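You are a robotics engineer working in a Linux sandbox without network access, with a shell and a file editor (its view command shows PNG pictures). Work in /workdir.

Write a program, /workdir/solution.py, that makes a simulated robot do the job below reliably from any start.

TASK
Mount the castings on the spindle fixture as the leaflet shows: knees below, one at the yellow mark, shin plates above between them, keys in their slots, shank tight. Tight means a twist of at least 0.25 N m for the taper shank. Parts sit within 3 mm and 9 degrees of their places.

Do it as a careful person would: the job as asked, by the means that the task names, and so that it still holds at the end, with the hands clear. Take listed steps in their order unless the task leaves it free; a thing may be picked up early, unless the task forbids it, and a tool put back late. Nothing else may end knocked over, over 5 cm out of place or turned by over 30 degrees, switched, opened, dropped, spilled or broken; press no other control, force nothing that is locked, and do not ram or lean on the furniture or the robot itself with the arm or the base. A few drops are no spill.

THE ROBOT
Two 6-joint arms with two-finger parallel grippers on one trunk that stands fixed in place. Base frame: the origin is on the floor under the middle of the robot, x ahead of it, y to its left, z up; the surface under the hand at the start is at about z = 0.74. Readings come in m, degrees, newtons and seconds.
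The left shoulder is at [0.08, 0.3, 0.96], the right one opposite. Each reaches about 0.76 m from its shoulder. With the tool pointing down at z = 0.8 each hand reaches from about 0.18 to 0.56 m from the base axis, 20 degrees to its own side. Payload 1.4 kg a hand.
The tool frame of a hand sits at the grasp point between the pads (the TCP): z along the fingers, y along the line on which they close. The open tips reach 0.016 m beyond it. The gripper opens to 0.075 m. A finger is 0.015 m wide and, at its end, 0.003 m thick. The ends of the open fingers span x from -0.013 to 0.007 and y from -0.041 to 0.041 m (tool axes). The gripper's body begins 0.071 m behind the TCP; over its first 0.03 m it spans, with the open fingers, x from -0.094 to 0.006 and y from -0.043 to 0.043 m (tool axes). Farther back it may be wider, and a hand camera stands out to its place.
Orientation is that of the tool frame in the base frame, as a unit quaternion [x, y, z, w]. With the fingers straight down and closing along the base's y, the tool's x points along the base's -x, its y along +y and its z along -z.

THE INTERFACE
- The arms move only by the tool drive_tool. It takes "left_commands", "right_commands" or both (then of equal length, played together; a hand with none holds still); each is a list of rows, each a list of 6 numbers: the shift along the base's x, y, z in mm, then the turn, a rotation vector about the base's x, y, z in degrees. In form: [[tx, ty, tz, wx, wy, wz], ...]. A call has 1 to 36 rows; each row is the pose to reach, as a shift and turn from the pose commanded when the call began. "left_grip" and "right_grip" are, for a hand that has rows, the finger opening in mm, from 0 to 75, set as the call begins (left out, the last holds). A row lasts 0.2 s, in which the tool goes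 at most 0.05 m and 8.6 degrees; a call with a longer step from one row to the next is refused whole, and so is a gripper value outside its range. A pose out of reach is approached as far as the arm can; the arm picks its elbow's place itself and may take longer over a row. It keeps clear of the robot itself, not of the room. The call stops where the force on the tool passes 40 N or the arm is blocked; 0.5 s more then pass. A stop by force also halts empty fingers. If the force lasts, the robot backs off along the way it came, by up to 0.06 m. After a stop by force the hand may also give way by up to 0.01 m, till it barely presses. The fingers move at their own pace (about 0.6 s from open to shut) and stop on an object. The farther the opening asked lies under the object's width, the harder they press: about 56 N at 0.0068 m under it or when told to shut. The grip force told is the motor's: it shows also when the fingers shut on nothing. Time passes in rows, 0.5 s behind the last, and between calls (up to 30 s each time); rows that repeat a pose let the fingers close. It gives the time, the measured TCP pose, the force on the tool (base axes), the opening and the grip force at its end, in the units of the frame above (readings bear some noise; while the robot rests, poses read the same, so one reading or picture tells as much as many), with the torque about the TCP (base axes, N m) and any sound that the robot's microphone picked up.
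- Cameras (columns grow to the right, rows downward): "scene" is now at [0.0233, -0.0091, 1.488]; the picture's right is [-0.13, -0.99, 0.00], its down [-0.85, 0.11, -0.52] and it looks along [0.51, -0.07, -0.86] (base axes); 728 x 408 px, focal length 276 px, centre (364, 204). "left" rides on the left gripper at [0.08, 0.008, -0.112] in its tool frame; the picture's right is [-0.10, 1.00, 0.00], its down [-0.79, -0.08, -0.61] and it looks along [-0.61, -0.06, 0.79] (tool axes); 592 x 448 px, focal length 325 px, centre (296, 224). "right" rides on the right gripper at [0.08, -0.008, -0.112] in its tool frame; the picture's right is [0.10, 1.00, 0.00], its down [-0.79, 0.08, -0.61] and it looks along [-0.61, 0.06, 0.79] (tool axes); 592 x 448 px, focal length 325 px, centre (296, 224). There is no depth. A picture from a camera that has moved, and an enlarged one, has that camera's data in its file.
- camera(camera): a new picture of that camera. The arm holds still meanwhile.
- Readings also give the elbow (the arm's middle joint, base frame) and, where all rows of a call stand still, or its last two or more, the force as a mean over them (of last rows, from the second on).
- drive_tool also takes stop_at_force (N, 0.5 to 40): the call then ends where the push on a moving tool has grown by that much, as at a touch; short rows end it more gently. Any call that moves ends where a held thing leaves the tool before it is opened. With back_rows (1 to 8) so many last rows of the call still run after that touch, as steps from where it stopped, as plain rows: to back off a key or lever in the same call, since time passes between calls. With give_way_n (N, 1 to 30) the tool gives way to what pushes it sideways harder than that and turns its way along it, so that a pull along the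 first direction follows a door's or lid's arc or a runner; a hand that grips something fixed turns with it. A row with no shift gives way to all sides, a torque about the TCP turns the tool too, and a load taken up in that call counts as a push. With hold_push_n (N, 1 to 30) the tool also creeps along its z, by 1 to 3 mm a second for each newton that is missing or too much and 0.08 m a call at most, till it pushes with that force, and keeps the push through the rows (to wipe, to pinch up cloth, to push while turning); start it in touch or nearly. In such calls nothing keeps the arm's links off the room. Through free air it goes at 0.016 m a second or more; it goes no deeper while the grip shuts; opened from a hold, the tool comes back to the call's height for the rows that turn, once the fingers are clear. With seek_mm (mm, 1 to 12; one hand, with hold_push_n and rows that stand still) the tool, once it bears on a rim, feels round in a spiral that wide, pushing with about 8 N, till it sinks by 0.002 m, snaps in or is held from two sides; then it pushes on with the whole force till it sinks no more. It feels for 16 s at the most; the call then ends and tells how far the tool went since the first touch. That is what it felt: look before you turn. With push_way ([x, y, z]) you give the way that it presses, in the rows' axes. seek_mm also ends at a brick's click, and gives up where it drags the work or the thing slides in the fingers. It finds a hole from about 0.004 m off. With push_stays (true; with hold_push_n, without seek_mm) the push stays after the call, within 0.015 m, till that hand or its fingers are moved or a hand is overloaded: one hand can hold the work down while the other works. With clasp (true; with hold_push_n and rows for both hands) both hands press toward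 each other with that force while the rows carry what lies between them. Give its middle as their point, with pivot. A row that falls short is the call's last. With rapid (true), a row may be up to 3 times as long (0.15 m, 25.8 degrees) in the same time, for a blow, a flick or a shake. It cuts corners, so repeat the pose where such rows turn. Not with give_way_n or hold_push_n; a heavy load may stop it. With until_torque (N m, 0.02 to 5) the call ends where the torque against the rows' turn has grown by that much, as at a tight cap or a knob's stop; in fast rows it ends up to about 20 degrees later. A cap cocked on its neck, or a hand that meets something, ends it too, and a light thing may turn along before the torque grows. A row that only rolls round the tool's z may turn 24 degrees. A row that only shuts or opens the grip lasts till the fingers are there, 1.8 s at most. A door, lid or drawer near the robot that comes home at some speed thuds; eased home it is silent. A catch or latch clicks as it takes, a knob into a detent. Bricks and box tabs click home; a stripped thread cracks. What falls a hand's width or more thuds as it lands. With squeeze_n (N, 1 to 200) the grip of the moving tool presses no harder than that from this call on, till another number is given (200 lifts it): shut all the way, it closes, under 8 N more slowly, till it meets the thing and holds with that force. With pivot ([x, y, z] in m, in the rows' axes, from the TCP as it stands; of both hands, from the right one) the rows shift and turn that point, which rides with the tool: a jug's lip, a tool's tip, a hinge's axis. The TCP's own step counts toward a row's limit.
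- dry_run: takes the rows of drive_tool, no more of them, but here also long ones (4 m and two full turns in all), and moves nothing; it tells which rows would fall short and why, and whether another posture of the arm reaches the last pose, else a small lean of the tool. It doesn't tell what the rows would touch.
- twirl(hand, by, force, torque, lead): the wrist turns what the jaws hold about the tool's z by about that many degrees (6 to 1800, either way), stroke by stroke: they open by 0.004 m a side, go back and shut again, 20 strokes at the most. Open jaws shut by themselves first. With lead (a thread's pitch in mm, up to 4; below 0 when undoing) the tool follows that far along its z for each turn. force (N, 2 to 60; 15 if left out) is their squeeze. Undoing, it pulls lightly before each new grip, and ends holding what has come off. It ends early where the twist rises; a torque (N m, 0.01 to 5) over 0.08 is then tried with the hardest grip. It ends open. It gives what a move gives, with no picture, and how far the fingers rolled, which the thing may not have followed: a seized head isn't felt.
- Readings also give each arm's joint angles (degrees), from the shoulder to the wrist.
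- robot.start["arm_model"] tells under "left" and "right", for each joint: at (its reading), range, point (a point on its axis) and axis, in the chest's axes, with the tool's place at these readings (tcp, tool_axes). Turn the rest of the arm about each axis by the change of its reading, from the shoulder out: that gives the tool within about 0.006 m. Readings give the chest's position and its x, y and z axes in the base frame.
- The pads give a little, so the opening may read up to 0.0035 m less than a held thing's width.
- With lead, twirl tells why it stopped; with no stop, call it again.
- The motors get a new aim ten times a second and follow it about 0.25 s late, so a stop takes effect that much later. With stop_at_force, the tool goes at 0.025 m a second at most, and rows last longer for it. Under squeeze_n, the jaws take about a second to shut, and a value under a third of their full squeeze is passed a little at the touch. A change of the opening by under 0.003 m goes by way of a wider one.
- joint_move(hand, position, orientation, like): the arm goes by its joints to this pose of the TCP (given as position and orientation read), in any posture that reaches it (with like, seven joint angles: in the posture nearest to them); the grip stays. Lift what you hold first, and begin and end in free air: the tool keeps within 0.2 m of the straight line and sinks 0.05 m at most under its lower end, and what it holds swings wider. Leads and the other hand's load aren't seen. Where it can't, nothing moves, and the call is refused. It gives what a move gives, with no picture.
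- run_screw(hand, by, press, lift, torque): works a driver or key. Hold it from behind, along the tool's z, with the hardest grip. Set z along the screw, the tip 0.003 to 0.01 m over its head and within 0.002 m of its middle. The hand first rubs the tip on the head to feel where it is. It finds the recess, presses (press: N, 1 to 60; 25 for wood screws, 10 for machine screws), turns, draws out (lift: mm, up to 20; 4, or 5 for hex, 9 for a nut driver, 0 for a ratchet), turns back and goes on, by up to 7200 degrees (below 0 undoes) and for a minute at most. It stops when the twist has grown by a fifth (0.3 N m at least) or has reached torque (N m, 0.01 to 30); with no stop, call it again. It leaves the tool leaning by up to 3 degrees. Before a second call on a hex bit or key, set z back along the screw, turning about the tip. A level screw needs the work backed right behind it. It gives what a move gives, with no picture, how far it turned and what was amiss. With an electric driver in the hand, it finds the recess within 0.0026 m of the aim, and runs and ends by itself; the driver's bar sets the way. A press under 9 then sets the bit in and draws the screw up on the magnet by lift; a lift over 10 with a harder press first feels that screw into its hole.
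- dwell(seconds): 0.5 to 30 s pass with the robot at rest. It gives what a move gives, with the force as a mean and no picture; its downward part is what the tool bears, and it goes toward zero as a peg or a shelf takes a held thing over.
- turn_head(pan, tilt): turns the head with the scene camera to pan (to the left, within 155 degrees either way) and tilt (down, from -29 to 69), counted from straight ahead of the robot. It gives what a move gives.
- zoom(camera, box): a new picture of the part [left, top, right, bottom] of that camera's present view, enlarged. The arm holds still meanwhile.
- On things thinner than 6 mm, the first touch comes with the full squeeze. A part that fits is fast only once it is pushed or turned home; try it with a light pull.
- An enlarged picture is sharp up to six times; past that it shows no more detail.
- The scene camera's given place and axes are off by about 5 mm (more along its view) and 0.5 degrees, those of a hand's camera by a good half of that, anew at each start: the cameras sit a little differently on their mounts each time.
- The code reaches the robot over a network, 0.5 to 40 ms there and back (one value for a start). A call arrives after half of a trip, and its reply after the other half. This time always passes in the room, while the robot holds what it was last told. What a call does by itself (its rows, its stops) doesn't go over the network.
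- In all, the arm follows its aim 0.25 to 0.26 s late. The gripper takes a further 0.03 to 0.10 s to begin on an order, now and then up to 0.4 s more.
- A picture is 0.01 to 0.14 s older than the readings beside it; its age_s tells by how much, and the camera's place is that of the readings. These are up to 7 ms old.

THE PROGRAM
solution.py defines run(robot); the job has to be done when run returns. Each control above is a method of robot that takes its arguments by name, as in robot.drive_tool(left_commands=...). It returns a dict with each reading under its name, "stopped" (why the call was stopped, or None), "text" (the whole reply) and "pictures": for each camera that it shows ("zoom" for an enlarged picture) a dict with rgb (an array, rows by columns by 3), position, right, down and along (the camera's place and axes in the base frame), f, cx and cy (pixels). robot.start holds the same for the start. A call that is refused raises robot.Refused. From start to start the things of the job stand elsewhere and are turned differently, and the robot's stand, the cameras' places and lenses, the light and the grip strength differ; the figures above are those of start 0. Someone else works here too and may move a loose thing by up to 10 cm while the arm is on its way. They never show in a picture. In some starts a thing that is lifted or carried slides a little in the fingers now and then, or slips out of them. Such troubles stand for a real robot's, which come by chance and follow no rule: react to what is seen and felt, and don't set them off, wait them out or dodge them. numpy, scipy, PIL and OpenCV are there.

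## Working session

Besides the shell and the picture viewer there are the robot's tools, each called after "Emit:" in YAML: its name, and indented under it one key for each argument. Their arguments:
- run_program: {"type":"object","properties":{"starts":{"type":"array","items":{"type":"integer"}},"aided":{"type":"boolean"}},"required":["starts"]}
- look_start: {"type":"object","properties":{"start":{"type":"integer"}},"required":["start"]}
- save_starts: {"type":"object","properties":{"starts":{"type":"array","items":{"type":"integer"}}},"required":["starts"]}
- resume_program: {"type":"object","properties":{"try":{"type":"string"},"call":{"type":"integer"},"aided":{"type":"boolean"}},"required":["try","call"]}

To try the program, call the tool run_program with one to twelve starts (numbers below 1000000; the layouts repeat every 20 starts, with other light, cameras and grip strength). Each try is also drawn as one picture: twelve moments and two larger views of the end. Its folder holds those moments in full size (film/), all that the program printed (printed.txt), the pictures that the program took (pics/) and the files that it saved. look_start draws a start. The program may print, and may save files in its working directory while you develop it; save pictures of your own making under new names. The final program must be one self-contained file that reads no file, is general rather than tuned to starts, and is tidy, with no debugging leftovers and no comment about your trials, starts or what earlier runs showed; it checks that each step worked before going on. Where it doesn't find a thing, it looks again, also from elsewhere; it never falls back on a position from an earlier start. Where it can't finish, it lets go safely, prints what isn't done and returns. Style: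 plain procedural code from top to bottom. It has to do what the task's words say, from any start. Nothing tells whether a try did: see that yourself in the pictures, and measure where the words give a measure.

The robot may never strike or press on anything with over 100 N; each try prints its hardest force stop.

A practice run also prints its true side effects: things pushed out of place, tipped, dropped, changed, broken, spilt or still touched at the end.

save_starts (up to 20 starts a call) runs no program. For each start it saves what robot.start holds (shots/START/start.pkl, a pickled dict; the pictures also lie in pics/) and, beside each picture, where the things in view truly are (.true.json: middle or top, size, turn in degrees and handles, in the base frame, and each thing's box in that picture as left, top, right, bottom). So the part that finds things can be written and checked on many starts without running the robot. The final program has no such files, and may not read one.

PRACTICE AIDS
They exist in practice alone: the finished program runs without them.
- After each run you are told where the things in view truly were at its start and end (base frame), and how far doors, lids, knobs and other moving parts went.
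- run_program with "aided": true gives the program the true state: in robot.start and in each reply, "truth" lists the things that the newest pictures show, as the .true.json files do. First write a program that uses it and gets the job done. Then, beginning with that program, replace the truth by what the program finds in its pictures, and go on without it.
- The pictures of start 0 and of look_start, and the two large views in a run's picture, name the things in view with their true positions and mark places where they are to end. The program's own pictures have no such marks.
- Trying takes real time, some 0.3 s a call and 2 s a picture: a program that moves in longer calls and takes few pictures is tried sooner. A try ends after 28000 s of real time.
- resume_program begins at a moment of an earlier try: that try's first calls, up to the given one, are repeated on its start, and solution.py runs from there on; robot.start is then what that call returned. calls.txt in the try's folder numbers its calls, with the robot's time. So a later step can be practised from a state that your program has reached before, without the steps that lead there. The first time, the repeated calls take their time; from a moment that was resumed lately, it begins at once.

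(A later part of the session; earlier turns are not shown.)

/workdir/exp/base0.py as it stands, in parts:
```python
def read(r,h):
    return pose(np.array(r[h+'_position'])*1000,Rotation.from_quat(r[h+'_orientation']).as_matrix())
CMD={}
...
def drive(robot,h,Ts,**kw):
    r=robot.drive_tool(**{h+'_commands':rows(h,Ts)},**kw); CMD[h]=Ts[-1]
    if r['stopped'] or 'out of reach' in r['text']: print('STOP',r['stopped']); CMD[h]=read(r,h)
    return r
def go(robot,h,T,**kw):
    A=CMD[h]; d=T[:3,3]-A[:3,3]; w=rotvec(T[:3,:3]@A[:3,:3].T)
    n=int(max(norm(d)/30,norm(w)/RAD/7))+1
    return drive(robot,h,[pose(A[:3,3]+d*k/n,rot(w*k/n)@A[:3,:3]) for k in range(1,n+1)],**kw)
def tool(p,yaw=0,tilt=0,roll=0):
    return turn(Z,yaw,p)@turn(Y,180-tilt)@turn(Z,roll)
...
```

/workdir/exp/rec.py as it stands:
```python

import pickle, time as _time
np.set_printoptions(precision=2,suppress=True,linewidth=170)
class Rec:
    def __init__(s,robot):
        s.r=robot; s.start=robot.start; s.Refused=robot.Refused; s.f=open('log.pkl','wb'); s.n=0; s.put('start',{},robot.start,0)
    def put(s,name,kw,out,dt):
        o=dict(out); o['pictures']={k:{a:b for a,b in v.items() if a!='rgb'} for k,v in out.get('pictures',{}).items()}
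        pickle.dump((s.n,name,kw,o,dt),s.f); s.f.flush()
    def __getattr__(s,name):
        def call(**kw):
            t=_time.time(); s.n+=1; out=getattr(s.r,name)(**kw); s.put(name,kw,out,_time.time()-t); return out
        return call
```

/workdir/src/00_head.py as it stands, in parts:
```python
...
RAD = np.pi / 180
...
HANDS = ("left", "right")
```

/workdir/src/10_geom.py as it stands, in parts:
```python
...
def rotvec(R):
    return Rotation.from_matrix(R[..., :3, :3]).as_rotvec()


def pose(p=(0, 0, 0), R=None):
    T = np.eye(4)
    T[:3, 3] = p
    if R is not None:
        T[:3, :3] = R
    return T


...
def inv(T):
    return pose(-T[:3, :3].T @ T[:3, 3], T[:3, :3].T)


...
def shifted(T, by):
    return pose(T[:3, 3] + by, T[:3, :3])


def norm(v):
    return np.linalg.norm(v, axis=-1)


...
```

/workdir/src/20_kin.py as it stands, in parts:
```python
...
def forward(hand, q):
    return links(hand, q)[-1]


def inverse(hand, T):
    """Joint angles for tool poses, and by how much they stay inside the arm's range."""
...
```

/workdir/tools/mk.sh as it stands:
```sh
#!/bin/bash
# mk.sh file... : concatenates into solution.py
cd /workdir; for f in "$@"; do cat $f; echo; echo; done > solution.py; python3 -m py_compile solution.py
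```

View /workdir/tmp/a.png

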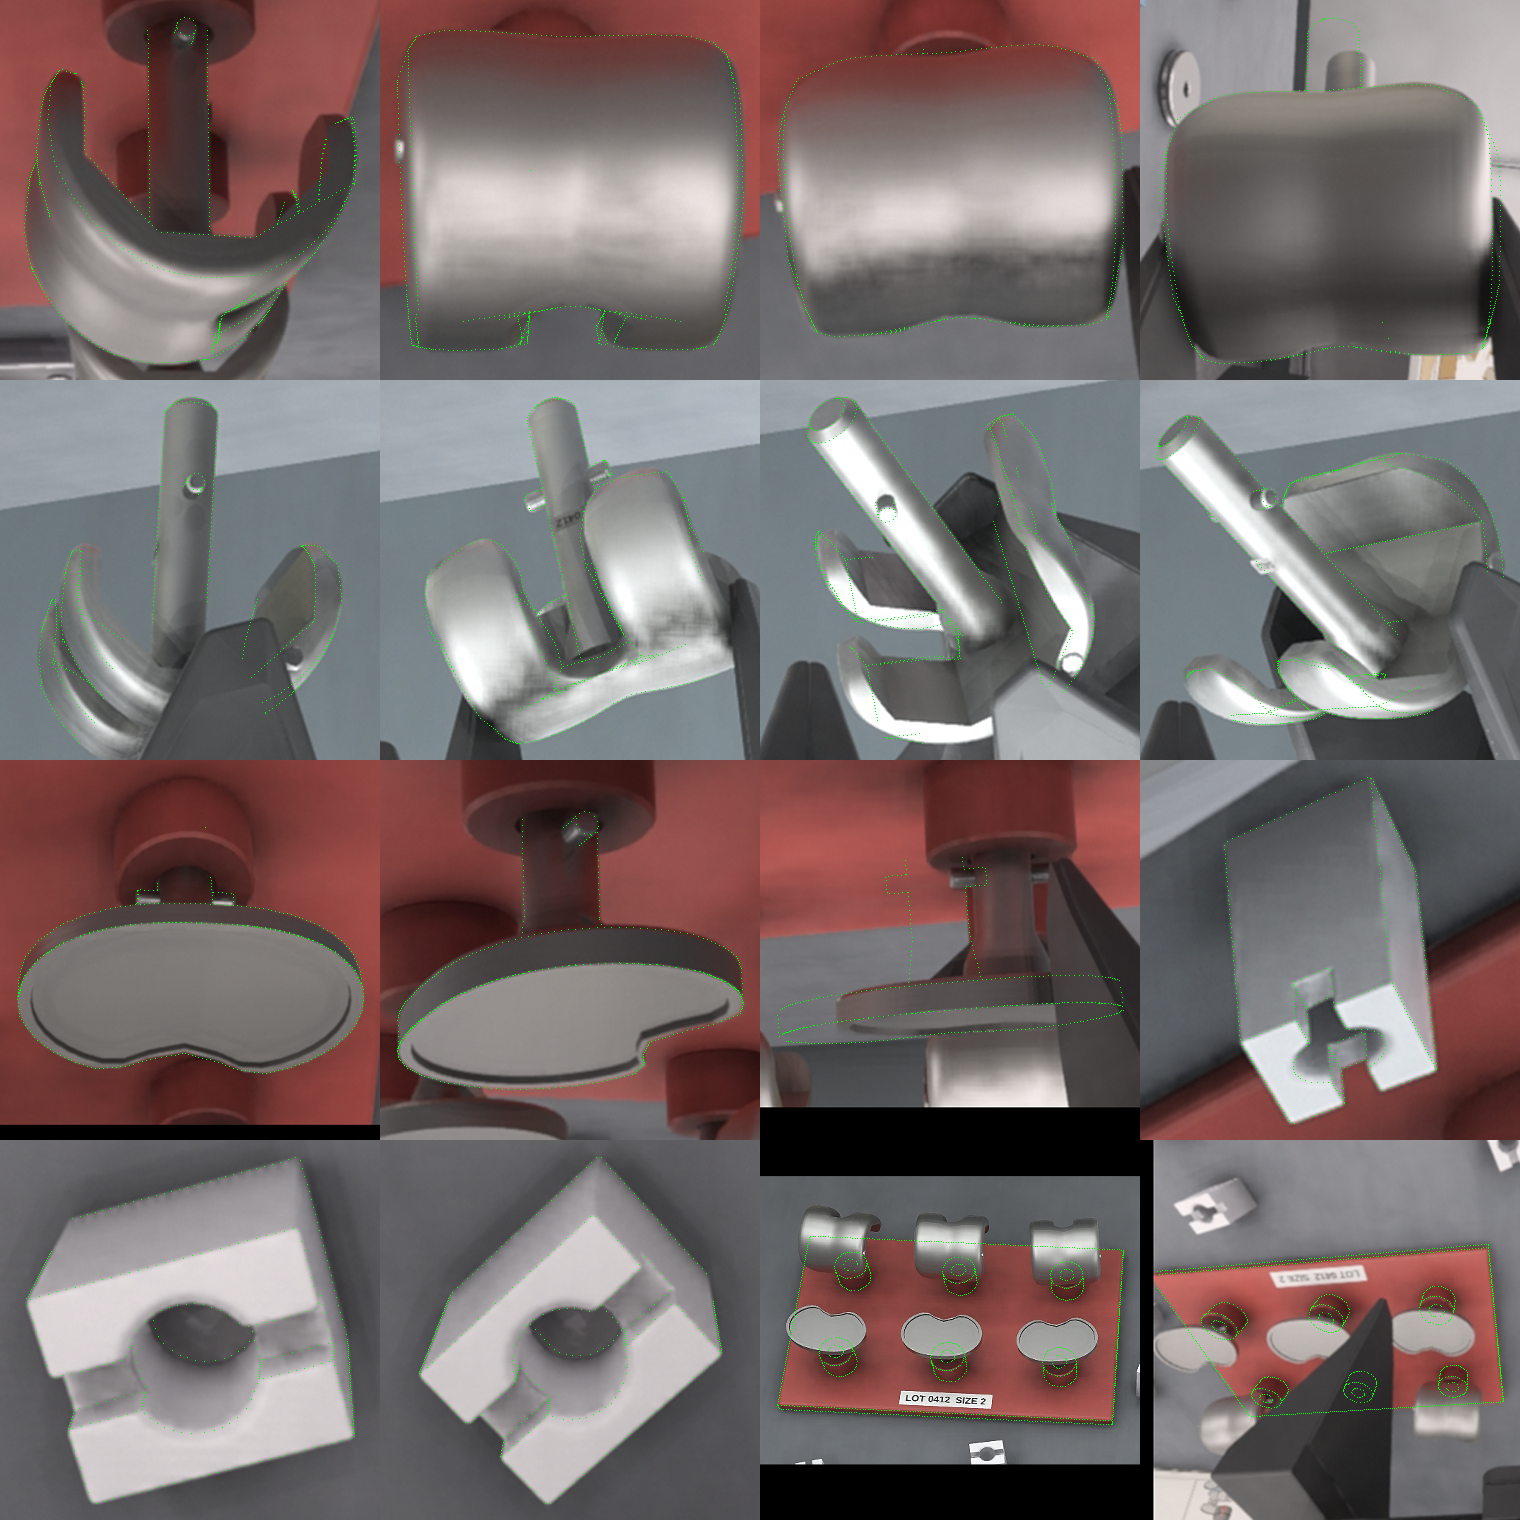

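```bash
cd /workdir; cat > exp/e5.py <<'E'
def run(robot):
    robot=Rec(robot)
    for h in HANDS: CMD[h]=read(robot.start,h)
    h='right'; rng=np.random.default_rng(0)
    B=tool((480,-200,950),15,40)
    r=go(robot,h,B,right_grip=0)
    for mode in ('plain','hold','dither','joint'):
        print(mode)
        for k in range(5):
            T=shifted(B,rng.uniform(-4,4,3)); es=[]
            for it in range(4):
                A=read(r,h); C=CMD[h]; N=pose(C[:3,3]+T[:3,3]-A[:3,3],T[:3,:3]@A[:3,:3].T@C[:3,:3])
                if mode=='plain': r=drive(robot,h,[N])
                if mode=='hold': r=drive(robot,h,[N]*5)
                if mode=='dither':
                    q=inverse(h,N)[0]; r=drive(robot,h,[forward(h,q+a*RAD*np.array([.4,.5,-.6,.4,.4,.4])) for a in (1.3,-1,.7,0)])
                if mode=='joint':
                    q=inverse(h,N)[0]; e=inverse(h,T)[0]-inverse(h,A)[0]; qc=inverse(h,T)[0]+np.tanh(e/(.1*RAD))*RAD*np.array([.22,.3,.4,.25,.3,.3])-RAD*np.array([.07,.2,0,.1,.08,.08]); r=drive(robot,h,[forward(h,qc)])
                es.append(norm(read(r,h)[:3,3]-T[:3,3]))
            print(np.array(es),rotvec(read(r,h)@inv(T))/RAD)
    r=go(robot,h,tool((560,-380,790),-10,35))
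    for k in range(14):
        r=drive(robot,h,[shifted(CMD[h],-Z*4)]); T=read(r,h)
        if k>5: print(CMD[h][2,3].round(1),T[:3,3],rotvec(T@inv(CMD[h]))/RAD,r[h+'_contact_force'])
    r=go(robot,h,tool((560,-380,770),-10,35))
    r=robot.drive_tool(right_commands=[[0]*6]*10,hold_push_n=6,push_way=[0,0,-1]); print([l for l in r['text'].split('\n') if not l.startswith(('left','chest','head'))])
    CMD[h]=read(r,h); r=go(robot,h,tool((560,-380,900),-10,35))
    for b in (25,15,10,6,3):
        q=np.array([-5,80,13.76+b,20,90,0])*RAD; q[1]-=b*RAD/2; r=go(robot,h,forward(h,q)); print(b,r['right_joint angles'],read(r,h)[:3,3]-forward(h,q)[:3,3],r['right_contact_force'],r['time_s'])
E
tools/mk.sh src/00* src/10* src/20* exp/rec.py exp/base0.py exp/e5.py
```

```text
(no output)
```

Emit:
run_program:
  starts: [17]
  aided: true

```text
start 17: the program ran to its end; ended at 109 s after 104 calls; force stops 0; side effects: none; picture: runs/008_start17/film.png
truly, at the start (base frame, m): star deck middle [0.466, -0.274, 0.752], turned 108.0 degrees; socket bush middle [0.331, 0.119, 0.757], turned -111.0 degrees; small knee casting middle [0.548, 0.263, 0.781], turned -97.0 degrees; socket bush middle [0.386, 0.132, 0.757], turned 103.0 degrees; small knee casting middle [0.551, 0.178, 0.781], turned -89.0 degrees; socket bush middle [0.552, -0.037, 0.757], turned -26.0 degrees; small knee casting middle [0.554, 0.093, 0.781], turned -81.0 degrees; star deck middle [0.53, -0.535, 0.752], turned 52.0 degrees; socket bush middle [0.356, 0.317, 0.757], turned -159.0 degrees; small shin plate middle [0.468, 0.26, 0.77], turned -97.0 degrees; socket bush middle [0.47, 0.017, 0.757], turned 77.0 degrees; small shin plate middle [0.471, 0.175, 0.77], turned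 -89.0 degrees; socket bush middle [0.303, 0.359, 0.757], turned -44.0 degrees; small shin plate middle [0.474, 0.09, 0.77], turned -81.0 degrees; spacer tube middle [0.314, -0.185, 0.772], turned 127.0 degrees; collar middle [0.301, -0.307, 0.751], turned -14.0 degrees
truly, at the end (base frame, m): star deck middle [0.5, -0.363, 0.752], turned 107.0 degrees; socket bush middle [0.331, 0.119, 0.757], turned -111.0 degrees; small knee casting middle [0.548, 0.263, 0.781], turned -97.0 degrees; socket bush middle [0.386, 0.132, 0.757], turned 103.0 degrees; small knee casting middle [0.551, 0.178, 0.781], turned -89.0 degrees; socket bush middle [0.552, -0.037, 0.757], turned -26.0 degrees; small knee casting middle [0.554, 0.093, 0.781], turned -81.0 degrees; socket bush middle [0.356, 0.317, 0.757], turned -159.0 degrees; small shin plate middle [0.468, 0.26, 0.77], turned -97.0 degrees; socket bush middle [0.47, 0.017, 0.757], turned 77.0 degrees; small shin plate middle [0.471, 0.175, 0.77], turned -89.0 degrees; socket bush middle [0.303, 0.359, 0.757], turned -44.0 degrees; small shin plate middle [0.474, 0.09, 0.77], turned -81.0 degrees; spacer tube middle [0.314, -0.185, 0.772], turned 127.0 degrees; collar middle [0.301, -0.307, 0.751], turned -14.0 degrees; rack flange middle [0.368, -0.437, 0.745], turned 20.0 degrees
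plain
[1.42 1.58 1.88 1.07] [-0.05  0.02 -0.1 ]
[3.47 2.23 1.39 1.26] [-0.01  0.02 -0.21]
[1.87 0.89 1.06 1.03] [ 0.04 -0.12  0.06]
[3.65 1.07 1.74 1.15] [ 0.03  0.25 -0.05]
[4.86 0.34 0.18 2.33] [ 0.13 -0.47 -0.05]
hold
[1.26 0.56 1.38 0.92] [ 0.   -0.12  0.16]
[2.42 2.07 0.85 1.63] [0.38 0.29 0.32]
[5.2  1.5  0.67 2.26] [-0.05 -0.24  0.01]
[2.31 1.15 0.19 0.86] [ 0.06  0.03 -0.06]
[2.9  1.18 1.83 0.85] [-0.09  0.01  0.01]
dither
[1.07 0.34 0.79 1.06] [ 0.15 -0.1   0.09]
[1.58 1.86 0.7  1.79] [-0.06  0.12 -0.09]
[0.64 0.51 1.27 2.17] [-0.05 -0.24  0.01]
[1.07 1.37 0.68 1.92] [-0.06  0.38  0.15]
[1.57 1.56 2.28 0.82] [ 0.24  0.06 -0.24]
joint
[2.19 2.41 1.93 1.28] [ 0.09 -0.22 -0.06]
[2.86 2.5  0.99 2.04] [ 0.15 -0.1   0.09]
[0.75 1.98 1.35 1.22] [0.02 0.03 0.05]
[0.91 1.03 1.77 1.54] [ 0.19 -0.1  -0.01]
[2.64 2.09 0.63 1.63] [-0.08 -0.35  0.11]
762.0 [ 560.5 -377.9  763.5] [-0.09 -0.04  0.35] [-1.4, -0.1, 1.1]
758.0 [ 561.7 -377.6  761.2] [-0.1  -0.15  0.35] [0.6, -0.1, 2.5]
754.0 [ 561.8 -378.9  757.1] [-0.08 -0.3   0.24] [4.2, 0.0, -0.4]
750.0 [ 562.2 -377.8  753.7] [-0.11 -0.26  0.35] [-3.0, -0.1, 3.5]
746.0 [ 562.2 -378.3  753.5] [-0.08 -0.3   0.24] [-1.9, 0.4, 3.8]
742.0 [ 561.9 -378.6  753.1] [-0.08 -0.3   0.24] [-6.7, 2.0, 7.5]
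738.0 [ 561.9 -378.6  753.1] [-0.08 -0.3   0.24] [-2.0, 1.5, 7.1]
734.0 [ 561.9 -378.4  752.8] [-0.08 -0.3   0.24] [-6.0, 1.4, 9.6]
['time_s: 102.2', 'right_position: [0.5628, -0.3782, 0.7532]', 'right_orientation: [0.081, 0.949, -0.027, 0.303]', 'right_contact_force: [-3.7, -0.4, 5.2]', 'right_mean force: [-2.77, 0.59, 3.88]', 'right_moment: [-0.01, 0.07, 0.04]', 'right_grip_width: 0.0', 'right_grasp_force: 37.1', 'right_joint angles: [-8.7, 47.3, 0.0, 97.1, 0.1, 90.7, 0.8]', 'right_elbow: [0.2705, -0.3307, 1.1396]', "right joints allow a turn about the tool's z of: [120.0, -120.0]"]
25 [-5.4, 65.8, 0.0, 43.2, 16.9, 90.2, 0.4] [-3.14 -4.12 -3.62] [-14.8, 0.1, 0.5] 105.6
15 [-5.3, 70.3, 0.0, 35.5, 16.7, 90.2, 0.3] [ -7.07  -2.74 -13.68] [-10.1, 0.7, 1.0] 106.3
10 [-5.2, 72.2, 0.0, 31.6, 15.8, 90.2, 0.2] [ -5.45  -3.02 -12.63] [-10.9, 0.5, 0.5] 107.0
6 [-5.2, 73.4, 0.0, 29.1, 14.9, 90.1, 0.2] [ -4.3   -2.44 -11.45] [-14.5, 1.6, 0.4] 107.8
3 [-5.2, 75.4, 0.0, 25.1, 15.7, 90.0, 0.4] [ -3.25  -2.46 -12.08] [-7.0, -0.2, 0.0] 108.5
```

```bash
cd /workdir; head -26 $(ls -d runs/* | tail -1)/printed.txt
```

```text
plain
[1.42 1.58 1.88 1.07] [-0.05  0.02 -0.1 ]
[3.47 2.23 1.39 1.26] [-0.01  0.02 -0.21]
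[1.87 0.89 1.06 1.03] [ 0.04 -0.12  0.06]
[3.65 1.07 1.74 1.15] [ 0.03  0.25 -0.05]
[4.86 0.34 0.18 2.33] [ 0.13 -0.47 -0.05]
hold
[1.26 0.56 1.38 0.92] [ 0.   -0.12  0.16]
[2.42 2.07 0.85 1.63] [0.38 0.29 0.32]
[5.2  1.5  0.67 2.26] [-0.05 -0.24  0.01]
[2.31 1.15 0.19 0.86] [ 0.06  0.03 -0.06]
[2.9  1.18 1.83 0.85] [-0.09  0.01  0.01]
dither
[1.07 0.34 0.79 1.06] [ 0.15 -0.1   0.09]
[1.58 1.86 0.7  1.79] [-0.06  0.12 -0.09]
[0.64 0.51 1.27 2.17] [-0.05 -0.24  0.01]
[1.07 1.37 0.68 1.92] [-0.06  0.38  0.15]
[1.57 1.56 2.28 0.82] [ 0.24  0.06 -0.24]
joint
[2.19 2.41 1.93 1.28] [ 0.09 -0.22 -0.06]
[2.86 2.5  0.99 2.04] [ 0.15 -0.1   0.09]
[0.75 1.98 1.35 1.22] [0.02 0.03 0.05]
[0.91 1.03 1.77 1.54] [ 0.19 -0.1  -0.01]
[2.64 2.09 0.63 1.63] [-0.08 -0.35  0.11]
762.0 [ 560.5 -377.9  763.5] [-0.09 -0.04  0.35] [-1.4, -0.1, 1.1]
758.0 [ 561.7 -377.6  761.2] [-0.1  -0.15  0.35] [0.6, -0.1, 2.5]
```

```bash
cd /workdir; ls; wc -l src/* exp/* tools/* tmp/*.py; ls runs
```

```text
__pycache__
exp
pics
runs
shots
solution.py
src
start0
tmp
tools
    9 src/00_head.py
   40 src/10_geom.py
   40 src/20_kin.py
   45 src/30_mesh.py
    6 src/40_parts.py
  178 src/50_vision.py
   25 exp/base0.py
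   19 exp/e1.py
   37 exp/e2.py
   37 exp/e3.py
   18 exp/e4.py
   29 exp/e5.py
   13 exp/rec.py
   14 tools/crops.py
   47 tools/dev.py
   13 tools/lay.py
    3 tools/mk.sh
   15 tools/mont.py
   48 tools/pfit.py
   15 tools/t_kin.py
   57 tmp/cast.py
   18 tmp/grip.py
   14 tmp/t.py
   28 tmp/t2.py
  768 total
001_start0
003_start17
004_start17
005_start1
005_start17
006_start17
007_start17
008_start17
```

```bash
cd /workdir; cat src/00* src/10* src/20* src/30* src/40*
```

```text
import itertools

import cv2
import numpy as np
from scipy.spatial.transform import Rotation

RAD = np.pi / 180
X, Y, Z = np.eye(3)
HANDS = ("left", "right")
# ---------------------------------------------------------------- poses (4 x 4 matrices, mm)

def rot(vector):
    return cv2.Rodrigues(np.asarray(vector, float))[0]


def rotvec(R):
    return Rotation.from_matrix(R[..., :3, :3]).as_rotvec()


def pose(p=(0, 0, 0), R=None):
    T = np.eye(4)
    T[:3, 3] = p
    if R is not None:
        T[:3, :3] = R
    return T


def turn(axis, degrees, p=(0, 0, 0)):
    return pose(p, rot(np.asarray(axis) * degrees * RAD))


def inv(T):
    return pose(-T[:3, :3].T @ T[:3, 3], T[:3, :3].T)


def apply(T, points):
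    return np.asarray(points) @ T[:3, :3].T + T[:3, 3]


def shifted(T, by):
    return pose(T[:3, 3] + by, T[:3, :3])


def norm(v):
    return np.linalg.norm(v, axis=-1)


def unit(v):
    return v / np.maximum(norm(v), 1e-9)[..., None]
# ---------------------------------------------------------------- the arms' kinematics

UPPER_ARM, FOREARM, FOREARM_KINK = 264.0, np.hypot(245, 60), np.arctan2(60, 245)
SHOULDER_OUT, WRIST, TOOL = 20.0, 74.0, np.array([44.0, 0.0, 166.3])
ROOT = {"left": np.array([60.0, 300.0, 960.0]), "right": np.array([60.0, -300.0, 960.0])}
SIDE = {"left": -1, "right": 1}
LIMITS = np.array([[-148, 173], [-88, 118], [2, 175], [-88, 88], [2, 178], [-118, 118]]) * RAD


def links(hand, q):
    """The frames of the six joints and of the tool."""
    s = SIDE[hand]
    steps = (pose(ROOT[hand], rot(Z * s * q[0])), pose(X * SHOULDER_OUT, rot(Y * q[1])),
             pose(Z * UPPER_ARM, rot(Y * q[2])), pose((-60, 0, 245), rot(Y * q[3])),
             pose(Z * WRIST, rot(X * s * (q[4] - np.pi / 2))), pose(R=rot(Z * s * q[5])), pose(TOOL))
    return list(itertools.accumulate(steps, np.matmul))


def forward(hand, q):
    return links(hand, q)[-1]


def inverse(hand, T):
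    """Joint angles for tool poses, and by how much they stay inside the arm's range."""
    s, R = SIDE[hand], T[..., :3, :3]
    w = T[..., :3, 3] - R @ TOOL - ROOT[hand]
    pan = np.arctan2(w[..., 1], w[..., 0])
    c, n = np.cos(pan)[..., None], np.sin(pan)[..., None]
    ahead, aside = c * R[..., 0, :] + n * R[..., 1, :], c * R[..., 1, :] - n * R[..., 0, :]
    pitch = np.arctan2(ahead[..., 2], R[..., 2, 2]) % (2 * np.pi)
    swing = np.arcsin(np.clip(-aside[..., 2], -1, 1))
    roll = np.arctan2(aside[..., 0], aside[..., 1])
    out = np.hypot(w[..., 0], w[..., 1]) - SHOULDER_OUT - WRIST * np.sin(pitch)
    up = w[..., 2] - WRIST * np.cos(pitch)
    bend = np.arccos(np.clip((out ** 2 + up ** 2 - UPPER_ARM ** 2 - FOREARM ** 2) / (2 * UPPER_ARM * FOREARM), -1, 1))
    lift = np.arctan2(out, up) - np.arctan2(FOREARM * np.sin(bend), UPPER_ARM + FOREARM * np.cos(bend))
    elbow = bend + FOREARM_KINK
    q = np.stack([s * pan, lift, elbow, pitch - lift - elbow, np.pi / 2 + s * swing, s * roll], -1)
    room = np.minimum(q - LIMITS[:, 0], LIMITS[:, 1] - q).min(-1)
    return q, np.minimum(room, (bend - 15 * RAD) / 2)
# ---------------------------------------------------------------- shapes

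def loft(rings):
    """Triangles that join closed rings of equally many points."""
    a = np.asarray(rings, float)
    b = np.roll(a, -1, 1)
    return np.concatenate([np.stack([a[:-1], b[:-1], b[1:]], 2), np.stack([a[:-1], b[1:], a[1:]], 2)]).reshape(-1, 3, 3)


def lathe(profile, sides=32, phase=0):
    a = np.arange(sides) * 2 * np.pi / sides + phase * RAD
    return loft([np.c_[r * np.cos(a), r * np.sin(a), np.full(sides, z)] for r, z in profile])


def block(profile):
    return loft([[(x, y, z), (-x, y, z), (-x, -y, z), (x, -y, z)] for x, y, z in profile])


def box(low, high):
    x, y, z = np.subtract(high, low) / 2
    return block([(0, 0, -z), (x, y, -z), (x, y, z), (0, 0, z)]) + np.add(low, high) / 2


def solid(pieces, step=1.2):
    """A shape: its triangles, and points on its edges with the two faces that meet there."""
    faces = np.concatenate(pieces)
    normal = np.cross(faces[:, 1] - faces[:, 0], faces[:, 2] - faces[:, 0])
    real = norm(normal) > 1e-6
    faces, normal = faces[real], unit(normal[real])
    corners, index = np.unique(faces.reshape(-1, 3).round(4) + 0.0, axis=0, return_inverse=True)
    index = index.reshape(-1, 3)
    sides = np.sort(np.stack([index, np.roll(index, -1, 1)], 2).reshape(-1, 2), 1)
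    order = np.lexsort(sides.T)
    twin = np.flatnonzero((sides[order[1:]] == sides[order[:-1]]).all(1))
    one, other = normal[order[twin] // 3], normal[order[twin + 1] // 3]
    a, b = corners[sides[order[twin]].T]
    flat = (one * other).sum(1)
    sharp = flat < np.cos(38 * RAD)
    count = np.floor(norm(b - a) / step + np.random.default_rng(0).random(len(a))).astype(int) * (flat < 0.99999)
    edge = np.repeat(np.arange(len(a)), count)
    along = (np.arange(len(edge)) - (np.cumsum(count) - count)[edge] + 0.5) / count[edge]
    middle = (corners.min(0) + corners.max(0)) / 2
    return dict(faces=faces, normal=normal, corners=corners, middle=middle, radius=norm(corners - middle).max(),
                points=a[edge] + (b - a)[edge] * along[:, None], way=unit(b - a)[edge],
                one=one[edge], other=other[edge], sharp=sharp[edge])
def fixture_shape():
    heads = [lathe([(5.2, 10), (5.2, 11.2), (0, 11.2)], 12) + (x, y, 0) for x in (-70.2, 70.2) for y in (-70.2, 70.2)]
    return solid([block([(0, 0, 1), (85, 85, 1), (85, 85, 9.8), (0, 0, 9.8)]),
                  lathe([(63, 9.8), (62, 9.8), (62, 21.2), (19.9, 21.2), (19.9, 28), (0, 28)], 48),
                  lathe([(10, 28), (9.24, 28), (9.24, 158), (6.3, 163.3), (0, 163.3)], 6),
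                  lathe([(4.6, 163.3), (4.6, 191.2), (4, 192.2), (0, 192.2)], 16), *heads], 1.6)
```

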